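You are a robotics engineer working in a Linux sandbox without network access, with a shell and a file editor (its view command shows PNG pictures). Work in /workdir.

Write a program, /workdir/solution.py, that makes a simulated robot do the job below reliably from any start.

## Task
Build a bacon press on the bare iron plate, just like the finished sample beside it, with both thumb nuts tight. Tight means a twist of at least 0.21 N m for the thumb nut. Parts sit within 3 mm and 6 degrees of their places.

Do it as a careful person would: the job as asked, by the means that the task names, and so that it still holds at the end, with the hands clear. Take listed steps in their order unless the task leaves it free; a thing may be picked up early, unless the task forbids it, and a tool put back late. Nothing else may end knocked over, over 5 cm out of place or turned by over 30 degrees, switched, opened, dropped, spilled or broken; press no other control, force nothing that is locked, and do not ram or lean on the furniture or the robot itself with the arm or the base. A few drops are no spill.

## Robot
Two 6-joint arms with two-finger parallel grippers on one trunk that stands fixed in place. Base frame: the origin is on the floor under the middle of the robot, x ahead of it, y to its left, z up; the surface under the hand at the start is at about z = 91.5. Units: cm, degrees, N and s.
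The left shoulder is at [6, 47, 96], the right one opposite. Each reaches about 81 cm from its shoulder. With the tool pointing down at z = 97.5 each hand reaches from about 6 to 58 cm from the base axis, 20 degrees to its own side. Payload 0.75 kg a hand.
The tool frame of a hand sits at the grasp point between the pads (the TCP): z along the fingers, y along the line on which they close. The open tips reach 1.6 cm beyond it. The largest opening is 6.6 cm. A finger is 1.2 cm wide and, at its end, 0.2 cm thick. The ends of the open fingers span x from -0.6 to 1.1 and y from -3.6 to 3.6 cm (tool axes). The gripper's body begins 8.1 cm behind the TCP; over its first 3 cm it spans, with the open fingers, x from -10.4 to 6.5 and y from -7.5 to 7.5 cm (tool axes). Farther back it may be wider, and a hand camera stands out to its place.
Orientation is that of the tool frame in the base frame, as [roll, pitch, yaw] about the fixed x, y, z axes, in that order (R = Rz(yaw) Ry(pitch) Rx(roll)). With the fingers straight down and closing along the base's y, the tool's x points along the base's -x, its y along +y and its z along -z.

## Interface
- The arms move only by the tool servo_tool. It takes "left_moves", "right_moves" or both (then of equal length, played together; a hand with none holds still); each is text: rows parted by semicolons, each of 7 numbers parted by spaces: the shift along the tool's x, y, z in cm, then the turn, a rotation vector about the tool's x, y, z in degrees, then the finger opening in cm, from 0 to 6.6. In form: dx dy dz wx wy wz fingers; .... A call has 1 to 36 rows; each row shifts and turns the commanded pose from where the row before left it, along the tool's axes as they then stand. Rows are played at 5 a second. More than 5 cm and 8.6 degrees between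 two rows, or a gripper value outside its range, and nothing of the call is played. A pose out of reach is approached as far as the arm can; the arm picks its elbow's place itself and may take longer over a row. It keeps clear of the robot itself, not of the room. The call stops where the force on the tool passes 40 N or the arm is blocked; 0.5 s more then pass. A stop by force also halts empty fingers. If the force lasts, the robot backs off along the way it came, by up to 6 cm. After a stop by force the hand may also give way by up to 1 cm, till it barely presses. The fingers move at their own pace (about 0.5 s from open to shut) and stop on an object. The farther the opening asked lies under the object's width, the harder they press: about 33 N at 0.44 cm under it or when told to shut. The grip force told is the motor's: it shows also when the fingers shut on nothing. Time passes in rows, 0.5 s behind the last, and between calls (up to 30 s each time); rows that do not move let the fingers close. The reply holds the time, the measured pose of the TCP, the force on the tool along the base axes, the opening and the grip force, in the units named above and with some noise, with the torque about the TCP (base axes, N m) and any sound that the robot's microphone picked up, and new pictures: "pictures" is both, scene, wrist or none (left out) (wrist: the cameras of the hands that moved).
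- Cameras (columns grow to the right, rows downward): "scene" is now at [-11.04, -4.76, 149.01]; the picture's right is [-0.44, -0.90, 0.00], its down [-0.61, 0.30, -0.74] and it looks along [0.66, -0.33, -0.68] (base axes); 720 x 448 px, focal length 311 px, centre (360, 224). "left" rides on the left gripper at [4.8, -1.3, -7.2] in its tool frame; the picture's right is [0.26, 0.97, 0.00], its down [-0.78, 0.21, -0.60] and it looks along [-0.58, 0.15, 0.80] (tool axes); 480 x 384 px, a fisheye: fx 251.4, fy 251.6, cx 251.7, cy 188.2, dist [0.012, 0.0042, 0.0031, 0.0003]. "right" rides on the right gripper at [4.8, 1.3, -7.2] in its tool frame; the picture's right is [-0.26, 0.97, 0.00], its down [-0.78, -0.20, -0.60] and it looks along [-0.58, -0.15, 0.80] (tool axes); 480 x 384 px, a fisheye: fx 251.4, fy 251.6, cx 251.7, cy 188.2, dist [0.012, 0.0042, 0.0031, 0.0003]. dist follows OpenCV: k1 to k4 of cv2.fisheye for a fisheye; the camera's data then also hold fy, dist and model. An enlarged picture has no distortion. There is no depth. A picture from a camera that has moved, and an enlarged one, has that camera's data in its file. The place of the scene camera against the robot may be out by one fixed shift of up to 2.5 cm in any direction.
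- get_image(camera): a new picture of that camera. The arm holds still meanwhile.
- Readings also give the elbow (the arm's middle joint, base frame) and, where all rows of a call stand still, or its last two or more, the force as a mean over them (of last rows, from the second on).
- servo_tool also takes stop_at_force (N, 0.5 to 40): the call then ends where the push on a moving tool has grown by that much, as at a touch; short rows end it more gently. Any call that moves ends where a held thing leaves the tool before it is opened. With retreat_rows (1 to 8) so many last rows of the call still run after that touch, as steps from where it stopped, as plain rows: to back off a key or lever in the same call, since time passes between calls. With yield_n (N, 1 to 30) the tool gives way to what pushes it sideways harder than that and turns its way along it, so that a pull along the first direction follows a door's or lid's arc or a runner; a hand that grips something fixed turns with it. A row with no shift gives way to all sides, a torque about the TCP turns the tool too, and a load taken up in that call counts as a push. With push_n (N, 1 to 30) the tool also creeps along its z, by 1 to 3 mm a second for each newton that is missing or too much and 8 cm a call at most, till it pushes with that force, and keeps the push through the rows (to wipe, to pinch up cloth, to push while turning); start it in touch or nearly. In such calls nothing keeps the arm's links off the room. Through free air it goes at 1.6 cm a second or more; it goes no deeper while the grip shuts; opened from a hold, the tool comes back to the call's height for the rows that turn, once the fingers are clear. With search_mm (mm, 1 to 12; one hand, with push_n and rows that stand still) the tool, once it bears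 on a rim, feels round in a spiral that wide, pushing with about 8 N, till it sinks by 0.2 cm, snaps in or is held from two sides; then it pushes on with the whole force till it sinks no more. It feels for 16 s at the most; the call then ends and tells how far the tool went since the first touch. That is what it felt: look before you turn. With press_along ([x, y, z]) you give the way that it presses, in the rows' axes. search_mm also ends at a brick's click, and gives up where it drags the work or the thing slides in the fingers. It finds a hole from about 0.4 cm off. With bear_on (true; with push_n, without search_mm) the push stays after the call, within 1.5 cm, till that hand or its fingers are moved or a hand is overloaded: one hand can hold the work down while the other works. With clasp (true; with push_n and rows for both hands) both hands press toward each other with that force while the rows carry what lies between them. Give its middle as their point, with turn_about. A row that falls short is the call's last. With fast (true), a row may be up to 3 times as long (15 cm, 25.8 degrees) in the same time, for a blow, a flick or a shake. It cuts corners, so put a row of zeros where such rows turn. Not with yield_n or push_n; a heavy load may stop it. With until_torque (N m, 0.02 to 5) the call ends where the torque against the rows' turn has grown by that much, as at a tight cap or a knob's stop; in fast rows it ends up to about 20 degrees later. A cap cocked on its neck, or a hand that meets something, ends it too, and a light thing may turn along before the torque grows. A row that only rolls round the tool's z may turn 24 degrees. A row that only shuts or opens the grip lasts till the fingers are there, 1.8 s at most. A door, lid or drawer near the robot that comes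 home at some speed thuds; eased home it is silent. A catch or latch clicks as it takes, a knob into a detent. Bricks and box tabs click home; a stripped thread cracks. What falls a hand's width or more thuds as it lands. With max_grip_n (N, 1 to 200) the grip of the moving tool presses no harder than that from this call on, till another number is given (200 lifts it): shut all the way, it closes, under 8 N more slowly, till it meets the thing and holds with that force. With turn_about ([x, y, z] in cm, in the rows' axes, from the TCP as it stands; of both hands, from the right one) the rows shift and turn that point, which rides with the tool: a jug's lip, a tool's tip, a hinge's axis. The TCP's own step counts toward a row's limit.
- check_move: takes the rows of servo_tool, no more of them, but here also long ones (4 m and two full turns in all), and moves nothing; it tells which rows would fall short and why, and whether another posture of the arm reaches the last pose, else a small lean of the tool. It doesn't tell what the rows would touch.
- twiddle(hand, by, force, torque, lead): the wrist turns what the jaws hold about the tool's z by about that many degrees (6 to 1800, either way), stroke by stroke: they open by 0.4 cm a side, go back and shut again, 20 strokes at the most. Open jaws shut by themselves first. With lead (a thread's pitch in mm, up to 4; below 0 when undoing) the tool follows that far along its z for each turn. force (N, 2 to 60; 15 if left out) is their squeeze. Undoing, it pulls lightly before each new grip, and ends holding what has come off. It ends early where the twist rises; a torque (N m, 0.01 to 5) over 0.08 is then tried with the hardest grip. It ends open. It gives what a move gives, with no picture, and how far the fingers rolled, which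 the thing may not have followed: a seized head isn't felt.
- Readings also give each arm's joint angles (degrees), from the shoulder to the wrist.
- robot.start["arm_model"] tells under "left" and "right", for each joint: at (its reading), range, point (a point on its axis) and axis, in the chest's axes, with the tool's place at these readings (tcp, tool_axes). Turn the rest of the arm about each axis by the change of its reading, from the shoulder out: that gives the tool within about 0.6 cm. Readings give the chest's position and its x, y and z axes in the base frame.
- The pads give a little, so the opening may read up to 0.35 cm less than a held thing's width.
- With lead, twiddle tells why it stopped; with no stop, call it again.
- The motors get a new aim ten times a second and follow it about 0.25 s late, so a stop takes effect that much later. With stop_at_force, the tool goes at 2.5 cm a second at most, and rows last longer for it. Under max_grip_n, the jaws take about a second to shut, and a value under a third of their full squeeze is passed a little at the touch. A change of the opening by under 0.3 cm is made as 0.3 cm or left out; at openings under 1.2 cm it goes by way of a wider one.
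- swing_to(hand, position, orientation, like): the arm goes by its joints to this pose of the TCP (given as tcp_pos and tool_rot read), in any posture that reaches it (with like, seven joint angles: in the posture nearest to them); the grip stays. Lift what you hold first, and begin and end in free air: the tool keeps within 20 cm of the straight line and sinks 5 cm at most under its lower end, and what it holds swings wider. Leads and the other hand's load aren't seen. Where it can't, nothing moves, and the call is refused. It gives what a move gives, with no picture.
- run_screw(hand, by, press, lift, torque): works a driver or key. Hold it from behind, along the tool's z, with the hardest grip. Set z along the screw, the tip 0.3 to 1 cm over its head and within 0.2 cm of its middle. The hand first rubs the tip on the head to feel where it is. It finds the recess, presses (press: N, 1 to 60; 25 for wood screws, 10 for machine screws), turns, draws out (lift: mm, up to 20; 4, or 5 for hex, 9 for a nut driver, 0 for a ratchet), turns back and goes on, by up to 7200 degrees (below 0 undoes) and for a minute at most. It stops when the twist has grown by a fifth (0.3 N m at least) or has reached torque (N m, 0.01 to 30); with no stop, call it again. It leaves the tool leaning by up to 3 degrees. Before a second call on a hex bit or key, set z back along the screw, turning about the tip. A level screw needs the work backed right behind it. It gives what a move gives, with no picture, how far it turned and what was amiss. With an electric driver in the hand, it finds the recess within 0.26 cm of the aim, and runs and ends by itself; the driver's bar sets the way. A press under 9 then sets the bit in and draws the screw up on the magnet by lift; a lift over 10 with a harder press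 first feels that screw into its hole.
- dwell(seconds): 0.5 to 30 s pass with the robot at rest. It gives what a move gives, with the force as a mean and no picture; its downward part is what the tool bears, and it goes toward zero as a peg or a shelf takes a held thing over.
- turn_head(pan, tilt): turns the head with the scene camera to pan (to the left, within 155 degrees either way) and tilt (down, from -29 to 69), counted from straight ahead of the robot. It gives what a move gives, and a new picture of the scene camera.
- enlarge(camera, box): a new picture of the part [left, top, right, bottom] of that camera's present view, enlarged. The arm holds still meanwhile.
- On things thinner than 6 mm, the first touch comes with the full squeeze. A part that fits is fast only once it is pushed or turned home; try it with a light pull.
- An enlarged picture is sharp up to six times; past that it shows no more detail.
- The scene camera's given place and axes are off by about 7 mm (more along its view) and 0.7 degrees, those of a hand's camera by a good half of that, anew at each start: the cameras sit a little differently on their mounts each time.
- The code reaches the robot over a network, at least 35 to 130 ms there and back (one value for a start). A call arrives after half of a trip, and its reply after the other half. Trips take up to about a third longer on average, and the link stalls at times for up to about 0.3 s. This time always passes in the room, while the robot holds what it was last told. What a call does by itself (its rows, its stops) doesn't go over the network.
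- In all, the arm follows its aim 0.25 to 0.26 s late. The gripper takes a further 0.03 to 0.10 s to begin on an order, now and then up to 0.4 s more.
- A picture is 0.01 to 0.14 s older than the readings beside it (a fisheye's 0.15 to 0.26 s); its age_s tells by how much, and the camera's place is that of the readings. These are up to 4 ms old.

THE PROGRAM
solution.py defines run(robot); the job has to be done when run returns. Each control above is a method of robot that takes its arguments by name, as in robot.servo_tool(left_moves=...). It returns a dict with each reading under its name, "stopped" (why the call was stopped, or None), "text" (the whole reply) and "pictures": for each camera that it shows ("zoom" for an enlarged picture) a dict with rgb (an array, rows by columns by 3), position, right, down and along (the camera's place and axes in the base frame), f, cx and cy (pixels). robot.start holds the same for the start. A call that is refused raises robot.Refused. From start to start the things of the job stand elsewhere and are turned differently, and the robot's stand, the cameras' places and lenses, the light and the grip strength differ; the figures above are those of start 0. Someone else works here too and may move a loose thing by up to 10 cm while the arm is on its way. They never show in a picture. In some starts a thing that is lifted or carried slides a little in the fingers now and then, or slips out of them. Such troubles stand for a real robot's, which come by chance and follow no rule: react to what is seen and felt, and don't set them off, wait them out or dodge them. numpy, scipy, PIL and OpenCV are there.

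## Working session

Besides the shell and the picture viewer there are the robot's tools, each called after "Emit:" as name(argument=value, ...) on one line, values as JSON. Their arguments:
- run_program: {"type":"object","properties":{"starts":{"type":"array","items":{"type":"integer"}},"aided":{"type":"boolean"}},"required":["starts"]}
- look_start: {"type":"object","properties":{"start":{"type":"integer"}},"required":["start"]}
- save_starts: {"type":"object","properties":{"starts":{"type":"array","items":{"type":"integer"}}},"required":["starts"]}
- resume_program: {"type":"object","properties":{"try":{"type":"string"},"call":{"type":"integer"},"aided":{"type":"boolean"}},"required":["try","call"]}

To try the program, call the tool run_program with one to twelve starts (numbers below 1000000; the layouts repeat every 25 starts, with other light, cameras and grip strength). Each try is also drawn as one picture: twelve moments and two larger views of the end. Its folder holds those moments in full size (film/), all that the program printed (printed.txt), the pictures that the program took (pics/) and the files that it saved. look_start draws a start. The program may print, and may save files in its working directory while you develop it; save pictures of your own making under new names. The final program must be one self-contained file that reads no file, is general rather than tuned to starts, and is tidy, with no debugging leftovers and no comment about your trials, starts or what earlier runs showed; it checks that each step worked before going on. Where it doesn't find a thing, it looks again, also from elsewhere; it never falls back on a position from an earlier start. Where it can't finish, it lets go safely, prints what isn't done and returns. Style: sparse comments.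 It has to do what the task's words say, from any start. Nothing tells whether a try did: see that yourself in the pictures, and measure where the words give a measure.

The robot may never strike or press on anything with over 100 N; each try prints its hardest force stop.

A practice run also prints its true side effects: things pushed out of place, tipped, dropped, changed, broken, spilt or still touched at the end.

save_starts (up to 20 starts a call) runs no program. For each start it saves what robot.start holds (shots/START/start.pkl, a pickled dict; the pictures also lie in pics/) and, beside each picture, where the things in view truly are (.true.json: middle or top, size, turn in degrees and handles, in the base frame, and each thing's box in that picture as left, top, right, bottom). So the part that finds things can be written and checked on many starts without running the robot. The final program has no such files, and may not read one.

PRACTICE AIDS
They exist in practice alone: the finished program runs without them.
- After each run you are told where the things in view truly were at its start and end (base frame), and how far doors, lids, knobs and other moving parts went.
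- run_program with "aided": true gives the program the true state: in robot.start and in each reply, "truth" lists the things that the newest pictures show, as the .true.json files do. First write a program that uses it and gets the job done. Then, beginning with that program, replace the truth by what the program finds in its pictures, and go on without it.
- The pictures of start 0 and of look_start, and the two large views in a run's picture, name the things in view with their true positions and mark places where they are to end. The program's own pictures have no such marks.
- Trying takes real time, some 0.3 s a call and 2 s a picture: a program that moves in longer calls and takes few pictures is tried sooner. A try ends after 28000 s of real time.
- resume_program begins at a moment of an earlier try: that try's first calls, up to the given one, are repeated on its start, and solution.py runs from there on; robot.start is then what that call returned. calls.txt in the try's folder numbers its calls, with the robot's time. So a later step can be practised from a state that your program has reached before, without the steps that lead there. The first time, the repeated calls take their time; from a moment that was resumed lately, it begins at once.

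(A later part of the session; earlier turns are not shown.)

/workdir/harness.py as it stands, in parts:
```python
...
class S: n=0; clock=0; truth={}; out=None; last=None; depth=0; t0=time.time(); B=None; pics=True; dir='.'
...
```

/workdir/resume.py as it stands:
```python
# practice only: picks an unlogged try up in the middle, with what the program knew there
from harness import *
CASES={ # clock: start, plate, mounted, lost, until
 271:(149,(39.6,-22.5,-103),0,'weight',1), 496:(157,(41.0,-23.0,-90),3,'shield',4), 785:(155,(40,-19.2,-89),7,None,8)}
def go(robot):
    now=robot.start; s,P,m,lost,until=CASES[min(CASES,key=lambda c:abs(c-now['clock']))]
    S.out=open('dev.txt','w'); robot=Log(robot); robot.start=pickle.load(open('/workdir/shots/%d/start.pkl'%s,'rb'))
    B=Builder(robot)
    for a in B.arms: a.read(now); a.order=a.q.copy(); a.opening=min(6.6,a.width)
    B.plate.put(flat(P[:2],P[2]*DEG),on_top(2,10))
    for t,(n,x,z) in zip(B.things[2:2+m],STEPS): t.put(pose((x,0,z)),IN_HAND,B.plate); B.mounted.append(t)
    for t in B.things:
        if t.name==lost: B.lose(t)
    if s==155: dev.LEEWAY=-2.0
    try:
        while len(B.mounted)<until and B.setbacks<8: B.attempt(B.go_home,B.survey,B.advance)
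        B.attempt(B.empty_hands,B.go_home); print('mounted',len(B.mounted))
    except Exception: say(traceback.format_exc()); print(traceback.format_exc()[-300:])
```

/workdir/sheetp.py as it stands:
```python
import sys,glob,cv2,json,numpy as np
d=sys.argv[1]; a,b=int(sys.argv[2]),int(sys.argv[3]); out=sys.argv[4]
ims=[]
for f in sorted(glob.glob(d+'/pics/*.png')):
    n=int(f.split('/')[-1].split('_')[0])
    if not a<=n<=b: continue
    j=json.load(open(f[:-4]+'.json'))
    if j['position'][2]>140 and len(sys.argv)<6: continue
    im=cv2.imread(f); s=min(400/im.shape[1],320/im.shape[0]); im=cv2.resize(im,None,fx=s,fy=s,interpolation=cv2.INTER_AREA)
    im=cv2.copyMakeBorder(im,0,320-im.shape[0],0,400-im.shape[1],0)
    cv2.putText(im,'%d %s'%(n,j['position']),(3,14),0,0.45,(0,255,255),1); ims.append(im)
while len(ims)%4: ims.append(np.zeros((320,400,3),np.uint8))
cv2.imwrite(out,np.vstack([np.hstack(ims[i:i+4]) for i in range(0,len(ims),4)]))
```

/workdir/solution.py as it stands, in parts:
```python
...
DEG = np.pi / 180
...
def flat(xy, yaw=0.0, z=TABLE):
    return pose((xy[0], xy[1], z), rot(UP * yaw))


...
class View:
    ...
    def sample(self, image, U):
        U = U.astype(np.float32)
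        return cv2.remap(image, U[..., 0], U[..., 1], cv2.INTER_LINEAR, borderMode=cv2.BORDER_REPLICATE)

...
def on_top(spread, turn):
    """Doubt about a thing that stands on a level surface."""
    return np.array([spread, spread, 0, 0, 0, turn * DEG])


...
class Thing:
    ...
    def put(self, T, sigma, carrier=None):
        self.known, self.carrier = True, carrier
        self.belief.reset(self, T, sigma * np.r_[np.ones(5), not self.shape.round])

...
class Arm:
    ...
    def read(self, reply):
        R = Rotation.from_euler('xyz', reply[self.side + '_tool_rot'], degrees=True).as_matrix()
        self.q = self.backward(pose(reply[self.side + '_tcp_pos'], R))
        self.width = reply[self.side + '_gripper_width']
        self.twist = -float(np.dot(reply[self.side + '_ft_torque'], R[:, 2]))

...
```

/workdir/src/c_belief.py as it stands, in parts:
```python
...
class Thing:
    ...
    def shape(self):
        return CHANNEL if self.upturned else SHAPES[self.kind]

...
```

View /tmp/both.png

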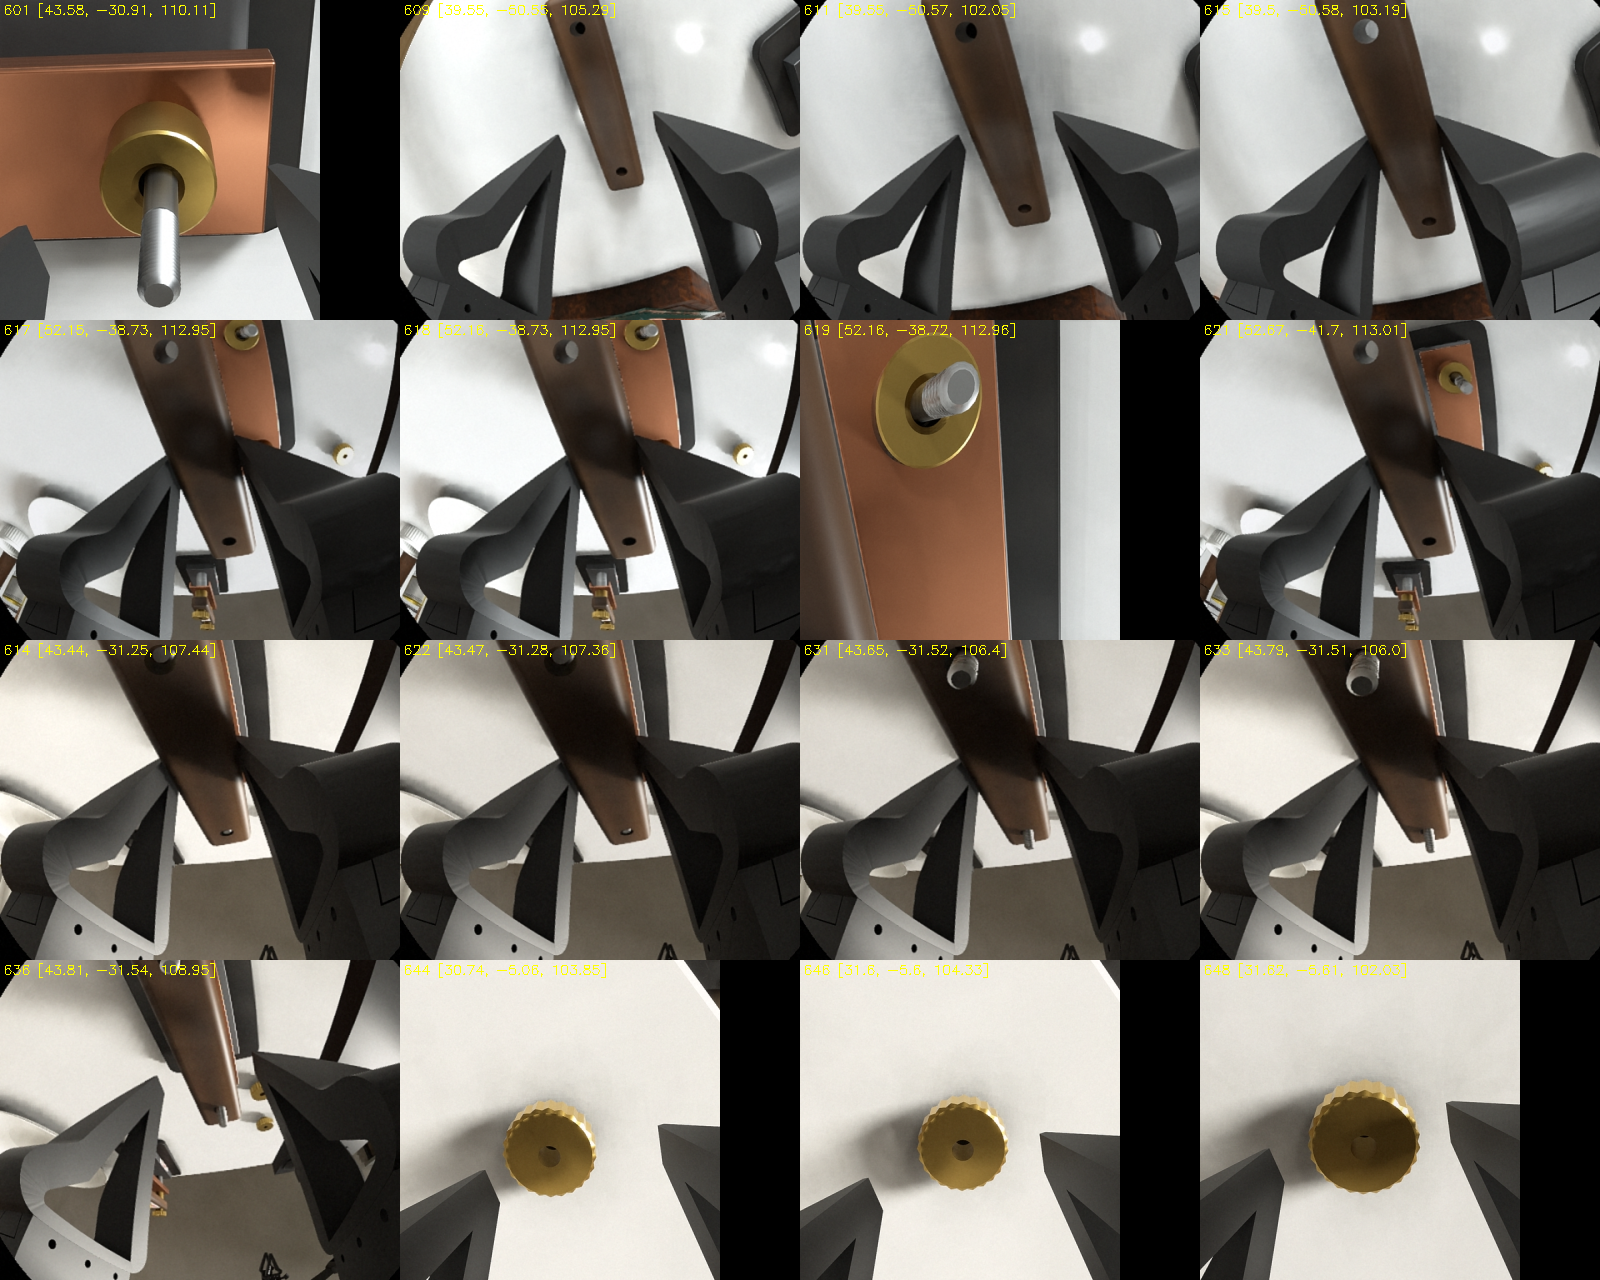

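```bash
cd /workdir && for s in 171 165; do awk 'NR%20==0' runs/042_start$s/calls.txt | cut -c1-50 | sed -n 6,14p; done; python3 sheetp.py runs/042_start171 195 235 /tmp/s171.png && python3 sheetp.py runs/042_start165 195 250 /tmp/s165.png && python3 - <<'E'
import cv2, numpy as np
a=cv2.imread('/tmp/s171.png');b=cv2.imread('/tmp/s165.png'); print(a.shape,b.shape)
c=np.vstack([a,b]); s=1500/c.shape[0]
cv2.imwrite('/tmp/both.png',cv2.resize(c,None,fx=s,fy=s,interpolation=cv2.INTER_AREA) if s<1 else c)
E
```

```text
120 166.6 s servo_tool
140 191.5 s enlarge
160 215.2 s servo_tool
180 237.6 s servo_tool
200 260.3 s servo_tool
220 284.0 s get_image
240 310.3 s servo_tool
260 329.0 s servo_tool
280 351.0 s get_image
120 163.7 s get_image
140 188.0 s get_image
160 210.4 s enlarge
180 237.7 s servo_tool
200 265.2 s servo_tool
220 293.5 s servo_tool
240 314.1 s get_image
260 335.2 s servo_tool
280 356.9 s servo_tool
(640, 1600, 3) (1280, 1600, 3)
```

View /tmp/both.png

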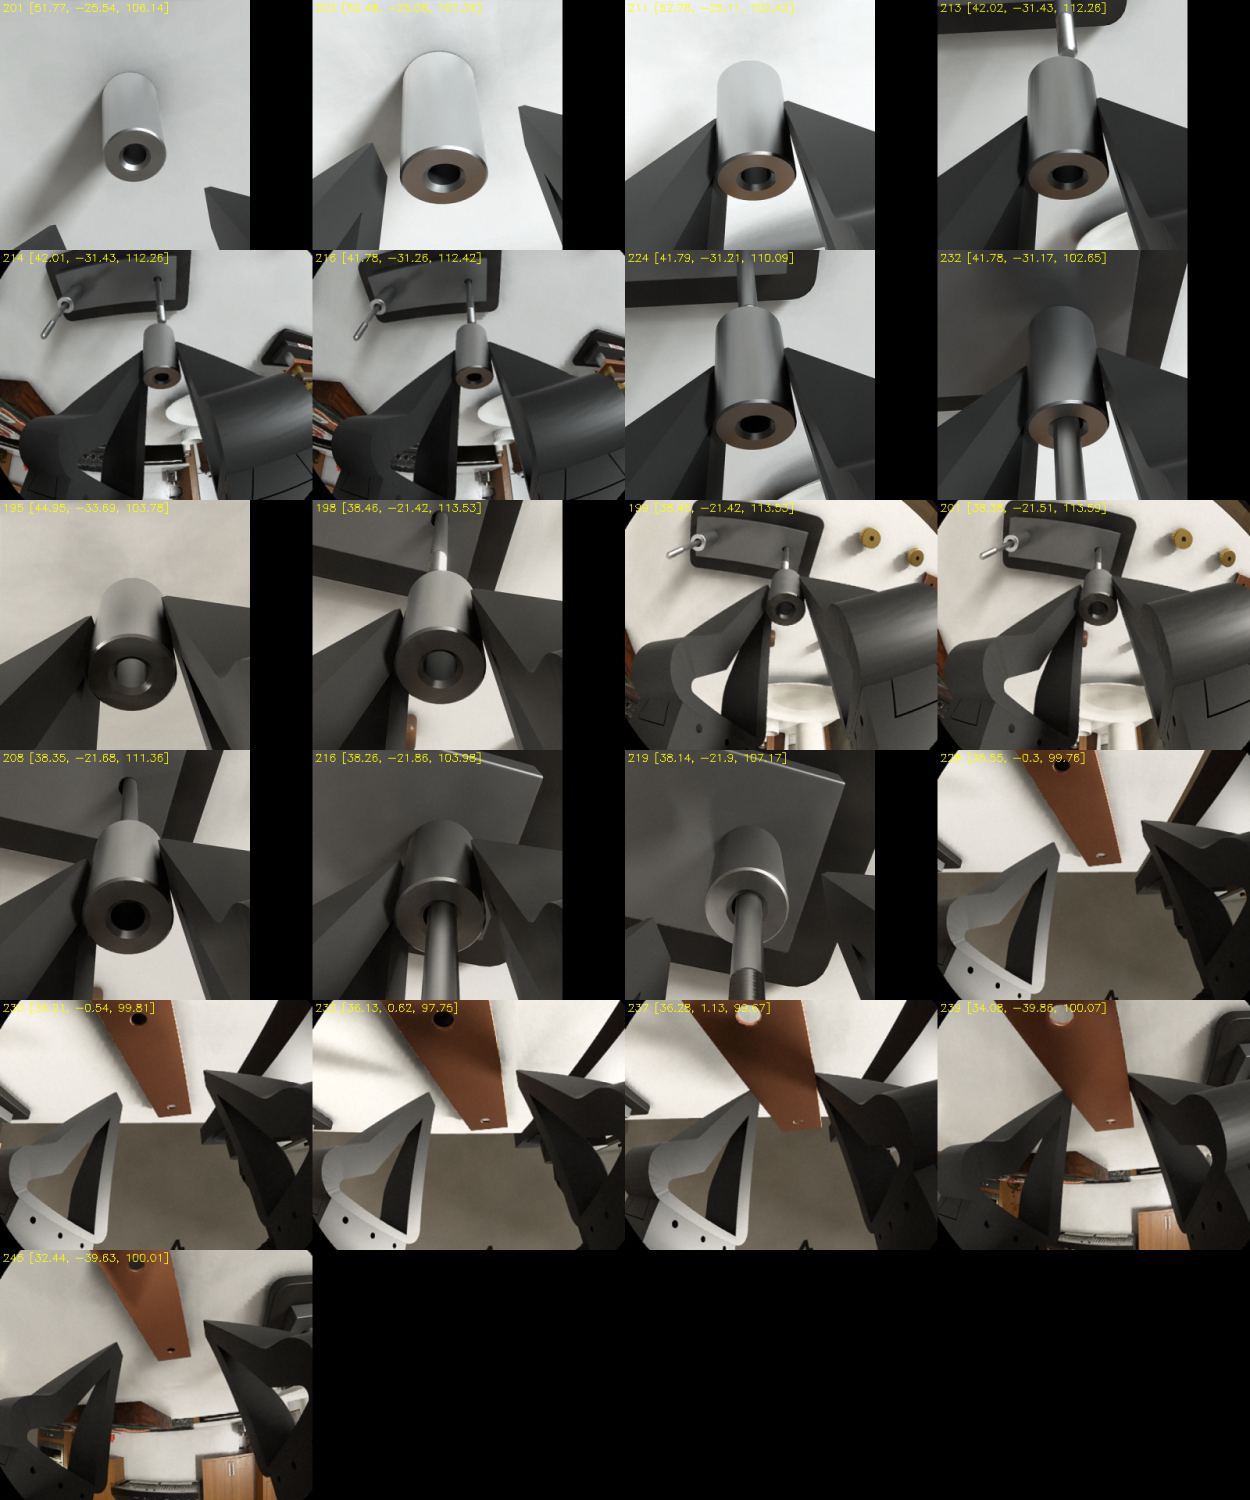

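```bash
cd /workdir && python3 - <<'E'
s=open('resume.py').read()
s=s.replace("496:(157,(41.0,-23.0,-90)","496:(157,(40.8,-23.6,-123)")
s=s.replace("    for t,(n,x,z) in zip","    if s==157: B.sample.put(flat((58.0,23.0),-90*DEG),on_top(2,10))\n    for t,(n,x,z) in zip")
s=s.replace("B.setbacks<8","B.setbacks<6 and time.time()-S.t0<1000")
open('resume.py','w').write(s)
E
cp runs/041_start157/solution.py solution.py; python3 -c "import solution"
```

```text
(no output)
```

Emit:
resume_program(try="037_start157", call=353, aided=true)

```text
start 157: the program ran to its end; ended at 740 s after 196 calls; force stops 1, the hardest at 44 N; side effects: none; picture: runs/043_start157/film.png
truly, at the start (base frame, cm): bacon press plate middle [52.5, 2.3, 96.9], turned -154.0 degrees; press weight middle [43.5, 19.5, 92.1], turned -76.0 degrees; copper heat shield middle [32.9, 27.1, 92.0], turned 79.0 degrees; walnut grip middle [46.4, -17.0, 92.5], turned -125.0 degrees; steel spacer middle [45.4, -26.8, 93.2], turned 40.0 degrees; brass ferrule middle [35.1, 2.7, 92.3], turned -128.0 degrees; steel spacer middle [31.9, -11.2, 93.2], turned 15.0 degrees; brass ferrule middle [35.9, -30.2, 92.3], turned 147.0 degrees; thumb nut middle [29.7, 17.0, 92.2], turned -5.0 degrees; thumb nut middle [38.7, -4.2, 92.2], turned 32.0 degrees; finished sample press middle [56.5, 22.5, 97.1], turned -90.0 degrees
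truly, at the end (base frame, cm): bacon press plate middle [41.4, -31.3, 96.9], turned -95.0 degrees; press weight middle [41.3, -31.2, 93.3], turned -95.0 degrees; copper heat shield middle [41.4, -31.2, 97.0], turned 85.0 degrees; walnut grip middle [53.0, -41.9, 92.5], turned -157.0 degrees; steel spacer middle [41.8, -26.6, 95.6], turned 77.0 degrees; brass ferrule middle [35.1, 2.7, 92.3], turned -128.0 degrees; steel spacer middle [41.0, -36.0, 95.6], turned 24.0 degrees; brass ferrule middle [47.3, -52.1, 92.3], turned 108.0 degrees; thumb nut middle [29.7, 17.0, 92.2], turned -5.0 degrees; thumb nut middle [41.1, -47.8, 92.2], turned -21.0 degrees; finished sample press middle [56.5, 22.5, 97.1], turned -90.0 degrees
Setback: r (stopped in row 6 : the force on the tool passed its limit at 44 N (the reading
mounted 4
```

```bash
cd /workdir && cp solution_042.py solution.py; grep -v "  go \|see \| go [rl] " runs/043_start157/dev.txt | cut -c1-220 | head -90
```

```text
   5 497.5 survey 1.1s real 8 plate[ 40.4 -23.8] sample[59.  23.2] shield? ferrule[ 42.5 -40.3] ferrule[36.5  3. ] grip[ 54.8 -42.5] nut[31.1 17.5] nut[ 42.6 -48.2]
   5 497.5   offsets [0. 0. 0. 0. 0. 0.] [0. 0. 0. 0. 0. 0.] scene [0.04 0.73 0.79] plate true [ 38.8 -23.4  96.9] err [ 1.62 -0.36  0.05] yaw -1.0 tilt 0/0.0
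   5 497.5 calibrate right
   7 502.0  fingers 0.75 [ 0.09 -0.46  0.19] [ 0.03  0.27 -0.12]
   8 502.0  look_around right -> True 1.1s
  10 505.2  look_around right -> True 1.3s
  12 509.9  look_around right -> True 1.0s
  14 516.3  look_around right -> True 0.9s
  19 521.0 survey 0.8s real 45 plate[ 39.7 -23.2] sample[57.8 23.5] shield? ferrule[ 41.9 -39.9] ferrule[35.6  3.3] grip[ 54.3 -41.9] nut[30.1 17.6] nut[ 42.  -47.7]
  19 521.0   offsets [-0.95 -0.02 -0.81  2.47 -1.17 -1.12] [0. 0. 0. 0. 0. 0.] scene [0.2  1.46 0.42] plate true [ 38.8 -23.4  96.9] err [0.93 0.2  0.05] yaw -0.9 tilt 0/0.0
  19 521.0 find_on_stud shield?
  21 526.0  look_around right -> True 1.2s
  24 531.9  look_around right -> True 1.1s
  25 531.9 scout shield?
  27 538.2  look_around right -> True 1.2s
  28 538.2  survey 0.7s real 72 shield[ 36.4 -17.2]
  28 538.2    offsets [-1.02  0.21 -0.96  2.61 -0.92 -1.31] [0. 0. 0. 0. 0. 0.] scene [0.39 1.41 0.49] plate true [ 38.8 -23.4  96.9] err [0.78 0.16 0.05] yaw 0.2 tilt 0/0.0
  33 544.2 survey 0.5s real 81 plate[ 39.6 -23.2] sample[57.8 23.3] shield[ 36.3 -17.1] ferrule[ 41.8 -39.9] ferrule[35.6  3.1] grip[ 54.3 -41.9] nut[30.1 17.4] nut[ 41.9 -47.7]
  33 544.2   offsets [-1.06  0.2  -0.95  2.61 -0.92 -1.31] [0. 0. 0. 0. 0. 0.] scene [0.34 1.5  0.62] plate true [ 38.8 -23.4  96.9] err [0.82 0.19 0.05] yaw 0.0 tilt 0/0.0
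  33 544.2 examine shield[ 36.3 -17.1]
  35 548.1  look_around right -> True 1.3s
  36 548.1  IDENT shield {'shield': '0.81/0.84', 'lying shield': '0.62/1.00'} true [ 35.1 -17.1  92.6] err [ 0.8  -0.13 -0.51] yaw -0.1 tilt 160/18.8
  41 552.9 survey 0.5s real 97 plate[ 39.6 -23.2] sample[57.8 23.2] shield[ 36.2 -17.1] ferrule[ 41.8 -39.9] ferrule[35.6  3.1] grip[ 54.2 -42. ] nut[30.1 17.4] nut[ 41.9 -47.7]
  41 552.9   offsets [-1.09  0.17 -0.86  2.7  -0.94 -1.26] [0. 0. 0. 0. 0. 0.] scene [0.28 1.6  0.71] plate true [ 38.8 -23.4  96.9] err [0.82 0.17 0.05] yaw -0.1 tilt 0/0.0
  41 552.9 plan_mount shield[ 36.2 -17.1] -> None 0.0s
  41 552.9 turn_over shield[ 36.2 -17.1]
  41 552.9 plan_relay shield[ 36.2 -17.1] -> None 0.3s
  41 552.9 drag shield[ 36.2 -17.1]
  41 552.9  plan_drag shield[ 36.2 -17.1] -> None 0.4s
  41 552.9 shift_plate (shield[ 36.2 -17.1])
  41 552.9  plan_relay ferrule[ 41.8 -39.9] -> (1.09,(0.00,right,0.20,0.00,0.00),T[ 48.  -52.   91.5],(0.00,right,-0.12,0.00,0.00)) 0.1s
  41 552.9  take ferrule[ 41.8 -39.9] (0.00,right,0.20,0.00,0.00)
  47 562.5   grip 0.0 w 1.98 29.1 moved [ 0.01 -0.09 -0.02]
  49 563.9  put_down T[ 48.  -52.   91.5] (0.00,right,-0.12,0.00,0.00) False
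  53 570.3   let_go right T[ 48.  -52.   91.5] [0.4  0.4  0.   0.   0.   0.05]
  54 571.2    grip 3.7 w 3.62 0.0 moved [-0.05 -0.51  0.05]
  61 576.2 survey 0.5s real 132 plate[ 39.6 -23.2] sample[57.8 23.2] shield[ 36. -17.] ferrule[ 48.3 -52.2] ferrule[35.6  3.1] grip[ 54.2 -41.9] nut[30.1 17.4] nut[ 41.9 -47.7]
  61 576.2   offsets [-0.97  0.33 -0.9   2.7  -0.95 -1.15] [0. 0. 0. 0. 0. 0.] scene [0.16 1.74 0.75] plate true [ 38.8 -23.4  96.9] err [0.79 0.24 0.05] yaw -0.1 tilt 0/0.0
  61 576.2 plan_mount shield[ 36. -17.] -> None 0.0s
  61 576.2 turn_over shield[ 36. -17.]
  61 576.2 plan_relay shield[ 36. -17.] -> None 0.3s
  61 576.2 drag shield[ 36. -17.]
  61 576.2  plan_drag shield[ 36. -17.] -> None 0.4s
  61 576.2 shift_plate (shield[ 36. -17.])
  61 576.2  pull 4.75 (0.00,right,0.57,0.00,0.00) [ 5.  -9.5  0. ]
  67 586.5   grip 0.0 w 0.58 28.9 moved [-0.07  0.   -0.07]
  69 591.0   grip 4.0 w 3.97 0.0 moved [ 0.31 -0.87 -0.01]
  75 595.5 survey 0.6s real 163 plate[ 42.3 -31.2] sample[57.8 23.1] shield[ 35.5 -16.8] ferrule[ 48.3 -52.2] ferrule[35.6  3.1] grip[ 54.2 -42. ] nut[30.1 17.4] nut[ 41.8 -47.7]
  75 595.5   offsets [-1.05  0.32 -0.86  2.86 -1.09 -1.15] [0. 0. 0. 0. 0. 0.] scene [0.1  1.8  0.78] plate true [ 41.4 -31.3  96.9] err [0.94 0.11 0.05] yaw 0.5 tilt 0/0.0
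  75 595.5 plan_mount shield[ 35.5 -16.8] -> (0.38,shield[ 35.5 -16.8],(0.06,right,1.00,0.00,-0.00),(0.32,right,1.49,0.00,-0.00)) 0.0s
  75 595.5 take shield[ 35.5 -16.8] (0.06,right,1.00,0.00,-0.00)
  77 601.2  shows_flanges right -> False 0.2s
  83 606.0  STOPPED stopped in row 6 (right hand): the force on the tool passed its limit at 44 N (the readings are from after the stop); the commanded pose is now the measured one
  83 606.0 PRINT Setback: the right arm stopped (stopped in row 6 (right hand): the force on the tool passed its limit at 44 N (the readings are from after the stop); the commanded pose is now the measured one).
  83 606.0 recover
  89 612.7 survey 0.5s real 189 plate[ 42.1 -31. ] sample[57.5 23.4] shield[ 35.3 -16.6] ferrule[ 48.  -51.9] ferrule[35.2  3.3] grip[ 53.9 -41.7] nut[29.8 17.6] nut[ 41.6 -47.4]
  89 612.7   offsets [-0.31 -0.03 -0.76  3.   -0.92 -0.94] [0. 0. 0. 0. 0. 0.] scene [-0.    2.08  0.56] plate true [ 41.4 -31.3  96.9] err [0.65 0.33 0.05] yaw 0.6 tilt 0/0.0
  89 612.7 examine shield[ 35.3 -16.6]
  91 616.9  look_around right -> True 1.1s
  92 616.9  IDENT shield {'shield': '0.73/1.00', 'lying shield': '0.51/1.00'} true [ 35.2 -17.1  92. ] err [-0.    0.17  0.  ] yaw -0.2 tilt 180/0.0
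  97 621.5 survey 0.5s real 205 plate[ 42.  -30.9] sample[57.5 23.4] shield[ 35.2 -16.5] ferrule[ 48.  -51.9] ferrule[35.2  3.4] grip[ 53.9 -41.7] nut[29.8 17.6] nut[ 41.5 -47.4]
  97 621.5   offsets [-0.45 -0.14 -0.68  2.74 -1.03 -0.73] [0. 0. 0. 0. 0. 0.] scene [-0.05  2.14  0.58] plate true [ 41.4 -31.3  96.9] err [0.62 0.37 0.05] yaw 0.6 tilt 0/0.0
  97 621.5 plan_mount shield[ 35.2 -16.5] -> (0.39,shield[ 35.2 -16.5],(0.06,right,1.02,0.00,-0.00),(0.32,right,1.49,0.00,-0.00)) 0.0s
  97 621.5 take shield[ 35.2 -16.5] (0.06,right,1.02,0.00,-0.00)
  99 627.2  shows_flanges right -> True 0.2s
 110 636.8  grip 0.0 w 3.55 28.9 moved [0.01 0.02 0.03]
 117 644.7 survey 0.4s real 243 plate[ 42.  -30.9] sample[57.5 23.4] ferrule[ 48.  -51.9] ferrule[35.2  3.4] grip[ 53.9 -41.7] nut[29.8 17.6] nut[ 41.5 -47.4]
 117 644.7   offsets [-0.3   0.15 -0.77  2.65 -0.98 -0.63] [0. 0. 0. 0. 0. 0.] scene [-0.1   2.15  0.6 ] plate true [ 41.4 -31.3  96.9] err [0.62 0.41 0.05] yaw 0.5 tilt 0/0.0
 117 644.7 plan_turn shield[ 29.5 -47.1] -> (0.10,5.89,(T[ 47.5  -60.28  93.3 ],T[ 47.5  -60.28  96.62],T[ 47.5  -60.28  99.95],T[ 47.5  -60.28 103.28],T[ 47.5  -60.28 106.6 ],T[ 47.2  -60.15 106.78],T[ 46.9  -60.03 106.
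 117 644.7 put_down T[ 42.  -58.   91.5] (0.03,right,-0.39,0.00,0.00)
 121 653.1  let_go right T[ 42.  -58.   91.5] [0.4  0.4  0.   0.   0.   0.05]
 122 653.9   grip 5.2 w 5.18 0.0 moved [ 0.04  0.03 -0.22]
 129 658.9 survey 0.5s real 264 plate[ 42.  -30.9] sample[57.5 23.4] shield[ 41.2 -57.7] ferrule[ 48.  -51.9] ferrule[35.3  3.4] grip[ 53.9 -41.7] nut[29.8 17.6] nut[ 41.5 -47.4]
 129 658.9   offsets [-0.3   0.2  -0.68  2.46 -1.18 -0.62] [0. 0. 0. 0. 0. 0.] scene [-0.09  2.15  0.61] plate true [ 41.4 -31.3  96.9] err [0.62 0.37 0.05] yaw 0.5 tilt 0/0.0
 129 658.9 turn_over shield[ 41.2 -57.7]
 129 658.9  plan_turn shield[ 41.2 -57.7] -> (0.11,-0.40,(T[ 46.67 -60.04  93.3 ],T[ 46.67 -60.04  96.62],T[ 46.67 -60.04  99.95],T[ 46.67 -60.04 103.28],T[ 46.67 -60.04 106.6 ],T[ 46.37 -59.91 106.78],T[ 46.07 -59.79 10
 138 670.8  grip 0.0 w 3.58 29.0 moved [-0.23 -0.64 -0.  ]
 139 672.0  grip 0.0 w 3.62 6.7 moved [0.01 0.01 0.  ]
 142 682.7  grip 5.2 w 5.09 0.1 moved [0.13 0.37 0.01]
 148 687.2 survey 0.8s real 306 plate[ 42.1 -30.9] sample[57.4 23.4] shield[ 41.  -57.7] ferrule[ 48.1 -51.9] ferrule[35.2  3.4] grip[ 54.  -41.7] nut[29.7 17.6] nut[ 41.7 -47.4]
 148 687.2   offsets [-0.36  0.36 -0.37  2.05 -1.4  -0.67] [0. 0. 0. 0. 0. 0.] scene [0.02 2.13 0.63] plate true [ 41.4 -31.3  96.9] err [0.7  0.38 0.05] yaw 0.7 tilt 0/0.0
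 148 687.2 examine shield[ 41.  -57.7]
 150 691.0  look_around right -> False 0.0s
 151 691.0  IDENT shield {'shield': '0.71/1.00', 'lying shield': '0.44/1.00'} true [ 40.2 -58.   92. ] err [0.2  0.18 0.  ] yaw -0.2 tilt 0/0.0
 156 693.9 survey 0.5s real 319 plate[ 42.1 -30.9] sample[57.4 23.4] shield[ 41.  -57.7] ferrule[ 48.1 -51.9] ferrule[35.2  3.4] grip[ 54.  -41.7] nut[29.7 17.6] nut[ 41.7 -47.4]
 156 693.9   offsets [-0.37  0.33 -0.42  2.09 -1.46 -0.68] [0. 0. 0. 0. 0. 0.] scene [0.02 2.14 0.63] plate true [ 41.4 -31.3  96.9] err [0.7  0.39 0.05] yaw 0.7 tilt 0/0.0
 156 693.9 plan_mount shield[ 41.  -57.7] -> (0.36,shield[ 41.  -57.7],(0.03,right,-0.41,0.00,0.00),(0.32,right,1.50,0.00,-0.00)) 0.0s
 156 693.9 take shield[ 41.  -57.7] (0.03,right,-0.41,0.00,0.00)
 158 698.4  shows_flanges right -> False 0.1s
 167 706.9  grip 0.0 w 3.55 28.5 moved [ 0.01 -0.    0.01]
```

```bash
cd /workdir && awk '$1>=75 && $1<=112' runs/043_start157/dev.txt | cut -c1-200; grep -n "def shows_flanges" -A24 solution.py; python3 sheetp.py runs/043_start157 76 110 /tmp/s.png
```

```text
  75 595.5 survey 0.6s real 163 plate[ 42.3 -31.2] sample[57.8 23.1] shield[ 35.5 -16.8] ferrule[ 48.3 -52.2] ferrule[35.6  3.1] grip[ 54.2 -42. ] nut[30.1 17.4] nut[ 41.8 -47.7]
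  75 595.5   offsets [-1.05  0.32 -0.86  2.86 -1.09 -1.15] [0. 0. 0. 0. 0. 0.] scene [0.1  1.8  0.78] plate true [ 41.4 -31.3  96.9] err [0.94 0.11 0.05] yaw 0.5 tilt 0/0.0
  75 595.5 plan_mount shield[ 35.5 -16.8] -> (0.38,shield[ 35.5 -16.8],(0.06,right,1.00,0.00,-0.00),(0.32,right,1.49,0.00,-0.00)) 0.0s
  75 595.5 take shield[ 35.5 -16.8] (0.06,right,1.00,0.00,-0.00)
  76 601.2  go r 19 [ 34.34 -15.45  95.63] miss [-0.11  0.12 -0.49] [ 0.4  0.8 -0.1 -0.3  0.1  0.7] F [0. 2. 5.] w 5.18
  77 601.2  shows_flanges right -> False 0.2s
  78 601.2  see shield OK 0.58 0.88 sd [0.33 0.38 0.26] d [-0.15 -0.63 -0.18] [-0.1  0.3  0.3] true [ 35.2 -17.1  92. ] err [ 0.35  0.29 -0.09] yaw -0.3 tilt 180/18.8
  79 602.6  go r 1 [ 34.48 -15.69  95.85] miss [-0.1  -0.   -0.32] [ 0.2  0.4  0.1 -0.1  0.1  0.1] F [ 8. 14.  1.] w 5.18
  80 602.6  see shield OK 0.71 0.93 sd [0.1  0.06 0.12] d [ 0.21  0.   -0.29] [ 0.   0.1 -0. ] true [ 35.2 -17.1  92. ] err [ 0.28  0.47 -0.14] yaw -0.2 tilt 180/18.8
  81 604.0  go r 2 [ 34.97 -15.86  94.55] miss [-0.14  0.07  0.61] [ 0.4 -0.6 -0.2 -0.3  0.6 -0.2] F [-5.  2. 21.] w 5.15
  82 604.0  see shield OK 0.66 0.87 sd [0.07 0.05 0.1 ] d [ 0.04 -0.   -0.12] [-0.  -0.1  0.1] true [ 35.2 -17.1  92. ] err [ 0.21  0.48 -0.16] yaw -0.1 tilt 180/18.8
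  83 606.0  STOPPED stopped in row 6 (right hand): the force on the tool passed its limit at 44 N (the readings are from after the stop); the commanded pose is now the measured one
  83 606.0  go r 5 [ 34.83 -15.88  94.64] miss [-0.44  0.21  1.57] [ 0.7 -1.8 -0.4 -0.   1.3 -0.7] F [-4. -6. -1.] w 5.15
  83 606.0 PRINT Setback: the right arm stopped (stopped in row 6 (right hand): the force on the tool passed its limit at 44 N (the readings are from after the stop); the commanded pose is now the mea
  83 606.0 recover
  84 608.5  go r 9 [ 34.84 -15.42 106.9 ] miss [0.01 0.46 0.2 ] [-0.   0.2 -0.8  0.8 -0.3 -1.3] F [ 0.  1. -7.] w 5.18
  85 612.7 go r 16 [ 30.29 -47.33 118.85] miss [ 0.29 -0.32 -0.17] [-1.7  0.3  0.1  1.3 -0.6 -0.8] F [12.  0.  8.] w 5.18
  89 612.7 survey 0.5s real 189 plate[ 42.1 -31. ] sample[57.5 23.4] shield[ 35.3 -16.6] ferrule[ 48.  -51.9] ferrule[35.2  3.3] grip[ 53.9 -41.7] nut[29.8 17.6] nut[ 41.6 -47.4]
  89 612.7   offsets [-0.31 -0.03 -0.76  3.   -0.92 -0.94] [0. 0. 0. 0. 0. 0.] scene [-0.    2.08  0.56] plate true [ 41.4 -31.3  96.9] err [0.65 0.33 0.05] yaw 0.6 tilt 0/0.0
  89 612.7 examine shield[ 35.3 -16.6]
  90 616.9  go r 11 [ 26.42 -25.71 108.4 ] miss [ 0.12  0.25 -0.1 ] [ 0.   0.2 -0.1  0.2 -0.6  0.4] F [ 0. -0.  5.] w 6.56
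  91 616.9   see weight OK 0.74 0.53 sd [0.41 0.42 0.27] d [-0.34 -0.35  0.03] [-0.1  0.2  0.3] true [ 41.3 -31.2  93.3] err [0.39 0.52 0.01] yaw 0.7 tilt 0/1.1
  91 616.9   see plate OK 0.83 0.51 sd [0.14 0.18 0.17] d [ 0.    0.04 -0.  ] [-0.2  0.1 -0.1] true [ 41.4 -31.3  96.9] err [0.47 0.49 0.05] yaw 0.6 tilt 0/0.0
  91 616.9   see grip OK 0.86 0.62 sd [0.38 0.42 0.17] d [-0.06  0.2  -0.04] [0.  0.  0.2] true [ 53.  -41.9  92.5] err [ 0.76  0.31 -0.  ] yaw -0.3 tilt 0/0.0
  91 616.9   see spacer OK 0.60 1.00 sd [0.11 0.15 0.15] d [-0.01 -0.02 -0.02] [-0.2  0.  -0. ] true [ 41.  -36.   95.6] err [0.47 0.44 0.03] tilt 0/0.3
  91 616.9   see nut OK 0.78 1.00 sd [0.36 0.34 0.13] d [0.02 0.01 0.02] [-0. -0. -0.] true [ 41.1 -47.8  92.2] err [0.42 0.4  0.05] tilt 0/0.0
  91 616.9   see plate OK 0.83 0.51 sd [0.41 0.42 0.26] d [-0.3  -0.2  -0.03] [-0.3  0.2  0.1] true [ 41.4 -31.3  96.9] err [0.58 0.45 0.05] yaw 0.5 tilt 0/0.0
  91 616.9   see weight OK 0.77 0.53 sd [0.15 0.18 0.18] d [-0.04 -0.11  0.04] [0.  0.  0.2] true [ 41.3 -31.2  93.3] err [0.48 0.48 0.01] yaw 0.6 tilt 0/1.1
  91 616.9   see grip OK 0.86 0.62 sd [0.38 0.42 0.17] d [-0.06  0.2  -0.04] [0.  0.  0.2] true [ 53.  -41.9  92.5] err [ 0.77  0.31 -0.  ] yaw -0.3 tilt 0/0.0
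  91 616.9   see spacer OK 0.61 1.00 sd [0.11 0.15 0.15] d [-0.01 -0.02 -0.02] [-0.2  0.  -0. ] true [ 41.  -36.   95.6] err [0.47 0.43 0.03] tilt 0/0.3
  91 616.9   see nut OK 0.78 1.00 sd [0.36 0.34 0.13] d [0.02 0.   0.02] [-0. -0.  0.] true [ 41.1 -47.8  92.2] err [0.42 0.4  0.05] tilt 0/0.0
  91 616.9   see grip OK 0.86 0.62 sd [0.45 0.5  0.31] d [-0.04  0.43 -0.16] [0.1 0.1 0.3] true [ 53.  -41.9  92.5] err [ 0.81  0.32 -0.  ] yaw -0.4 tilt 0/0.0
  91 616.9   see weight OK 0.75 0.54 sd [0.33 0.38 0.2 ] d [-0.17 -0.21  0.09] [0.  0.1 0.1] true [ 41.3 -31.2  93.3] err [0.46 0.47 0.02] yaw 0.6 tilt 0/1.1
  91 616.9   see plate OK 0.84 0.51 sd [0.14 0.18 0.15] d [0.01 0.05 0.02] [-0.1  0.1 -0.1] true [ 41.4 -31.3  96.9] err [0.51 0.44 0.05] yaw 0.5 tilt 0/0.0
  91 616.9   see spacer OK 0.60 1.00 sd [0.11 0.15 0.15] d [-0.01 -0.02 -0.02] [-0.2  0.  -0. ] true [ 41.  -36.   95.6] err [0.47 0.44 0.03] tilt 0/0.3
  91 616.9   see nut OK 0.78 1.00 sd [0.36 0.34 0.13] d [0.02 0.01 0.02] [-0. -0.  0.] true [ 41.1 -47.8  92.2] err [0.42 0.4  0.05] tilt 0/0.0
  91 616.9  look_around right -> True 1.1s
  92 616.9  see shield OK 0.72 1.00 sd [0.82 0.82 0.15] d [-0.18  0.07 -0.12] [-0.1  0.2  0. ] true [ 35.2 -17.1  92. ] err [-0.    0.17  0.  ] yaw -0.2 tilt 180/0.0
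  92 616.9  IDENT shield {'shield': '0.73/1.00', 'lying shield': '0.51/1.00'} true [ 35.2 -17.1  92. ] err [-0.    0.17  0.  ] yaw -0.2 tilt 180/0.0
  93 621.5 go r 12 [ 30.04 -47.2  118.88] miss [ 0.04 -0.19 -0.14] [-1.1  0.1  0.2  0.9 -0.1 -1.2] F [ 2.  1. -7.] w 6.56
  97 621.5 survey 0.5s real 205 plate[ 42.  -30.9] sample[57.5 23.4] shield[ 35.2 -16.5] ferrule[ 48.  -51.9] ferrule[35.2  3.4] grip[ 53.9 -41.7] nut[29.8 17.6] nut[ 41.5 -47.4]
  97 621.5   offsets [-0.45 -0.14 -0.68  2.74 -1.03 -0.73] [0. 0. 0. 0. 0. 0.] scene [-0.05  2.14  0.58] plate true [ 41.4 -31.3  96.9] err [0.62 0.37 0.05] yaw 0.6 tilt 0/0.0
  97 621.5 plan_mount shield[ 35.2 -16.5] -> (0.39,shield[ 35.2 -16.5],(0.06,right,1.02,0.00,-0.00),(0.32,right,1.49,0.00,-0.00)) 0.0s
  97 621.5 take shield[ 35.2 -16.5] (0.06,right,1.02,0.00,-0.00)
  98 627.2  go r 19 [ 35.29 -15.77  96.51] miss [-0.11  0.39  0.01] [ 0.6  0.5 -0.7 -0.2  0.4  0.2] F [2. 2. 5.] w 5.18
  99 627.2  shows_flanges right -> True 0.2s
 100 627.2  see shield OK 0.75 0.92 sd [0.31 0.39 0.23] d [ 0.06 -0.21  0.21] [-0.  -0.3 -0. ] true [ 35.2 -17.1  92. ] err [ 0.13  0.61 -0.  ] yaw 0.6 tilt 180/0.0
 101 628.6  go r 1 [ 35.45 -15.98  96.77] miss [-0.06  0.21  0.27] [ 0.3 -0.2 -0.2 -0.1 -0.1 -0.1] F [11. 12.  1.] w 5.18
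 102 628.6  see shield OK 0.72 0.91 sd [0.08 0.06 0.12] d [-0.    0.    0.01] [ 0.1 -0.  -0.1] true [ 35.2 -17.1  92. ] err [ 0.13  0.59 -0.  ] yaw 0.6 tilt 180/0.0
 103 630.0  go r 2 [ 35.39 -16.13  94.  ] miss [-0.11  0.08 -0.2 ] [ 0.3  0.1  0.2 -0.2 -0.3  0.1] F [-3. -2.  1.] w 5.18
 104 630.0  see shield OK 0.68 0.90 sd [0.07 0.06 0.1 ] d [-0.03 -0.    0.01] [ 0.   0.1 -0. ] true [ 35.2 -17.1  92. ] err [ 0.13  0.61 -0.  ] yaw 0.5 tilt 180/0.0
 105 631.4  go r 2 [ 35.48 -16.09  93.7 ] miss [-0.02  0.11  0.4 ] [ 0.1 -0.4 -0.2  0.1  0.2  0.1] F [ 6.  6. 16.] w 5.18
 106 632.3  go r 1 [ 35.49 -16.08  93.69] miss [-0.02  0.12  0.39] [ 0.1 -0.4 -0.2  0.   0.2  0. ] F [-11. -10.   2.] w 5.18
 107 633.5  go r 2 [ 35.49 -16.08  93.69] miss [-0.    0.12  0.38] [ 0.1 -0.2 -0.5  0.1  0.5 -0.2] F [ 4.  6. 20.] w 5.18
 108 634.4  go r 1 [ 35.5  -16.08  93.7 ] miss [0.   0.13 0.4 ] [ 0.1 -0.2 -0.5  0.1  0.5 -0.2] F [ 3.  4. 23.] w 5.18
 110 636.8  grip 0.0 w 3.55 28.9 moved [0.01 0.02 0.03]
 111 638.2  go r 3 [ 35.41 -16.1   96.22] miss [-0.02 -0.    0.12] [ 0.   0.  -0.3  0.   0.4 -0.2] F [ 0. -0. -8.] w 3.55
 112 638.2  see shield OK 0.69 0.80 sd [0.15 0.15 0.35] d [ 0.03 -0.02  0.18] [ 1.8  0.5 -0.1] true [ 35.1 -17.   94.5] err [0.11 0.69 0.19] yaw -0.2 tilt 180/1.6
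1121:    def shows_flanges(self, arm, shield):
1122-        """Whether the inner edges of the shield's flanges can be seen, as they can when it is upside down."""
1123-        view, T = View(arm.picture()), inv(arm.camera()) @ shield.locate()
1124-        hidden, sigma = self.screen(arm, view, shield), np.array([0.6, 0.3, 0.4, 2 * DEG, 2 * DEG, 2 * DEG])
1125-        T = Sighting(view, SHAPES['shield'], T, np.diag(sigma ** 2), hidden).T
1126-        return Sighting(view, FLANGES, T, 1e-10 * np.eye(6), hidden).score > 0.135
1127-
1128-    def in_sight(self, arm, thing):
1129-        T = inv(arm.camera()) @ thing.locate()
1130-        return contour(arm.lens, thing.shape, T, self.screen(arm, arm.lens, thing))[3] > 0.6
1131-
1132-    def viewpoints(self, arm, T, studs):
1133-        """Poses beside T from which the hand camera would tell most about the tips of the studs, the best first."""
1134-        q, views = arm.q, []
1135-        for shift in lattice((-3, -9, 0), (6, 9, 0), 3):
1136-            P = shifted(T, about_z(heading(T[:3, 0])) @ shift)
1137-            if arm.reaches(P, 10, arm.laden) or not shift.any():
1138-                arm.q = arm.joints_for(P)
1139-                hidden = self.screen(arm, arm.lens, self.plate, 0.03)
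1140-                U, N, J, seen = contour(arm.lens, self.plate.shape, inv(arm.camera()) @ self.plate.locate(), hidden)
1141-                A = np.einsum('ni,nij->nj', N, J)
1142-                cost = 0.005 * np.linalg.norm(shift) + 3 * max(0, 0.21 - seen)
1143-                views.append((cost, P, 240 * A.T @ A / max(len(U), 60)))
1144-        arm.q = q
1145-        tips = np.vstack([np.c_[np.eye(3), -np.cross(np.eye(3), [x, 0, STUD_TOP])][:2] for x in studs])Traceback (most recent call last):
  File "/workdir/sheetp.py", line 13, in <module>
    cv2.imwrite(out,np.vstack([np.hstack(ims[i:i+4]) for i in range(0,len(ims),4)]))
                    ~~~~~~~~~^^^^^^^^^^^^^^^^^^^^^^^^^^^^^^^^^^^^^^^^^^^^^^^^^^^^^^
    return _nx.concatenate(arrs, 0, dtype=dtype, casting=casting)
           ~~~~~~~~~~~~~~~^^^^^^^^^^^^^^^^^^^^^^^^^^^^^^^^^^^^^^^
ValueError: need at least one array to concatenate
```

View /tmp/s.png

```text
The path /tmp/s.png does not exist. Please provide a valid path.
```

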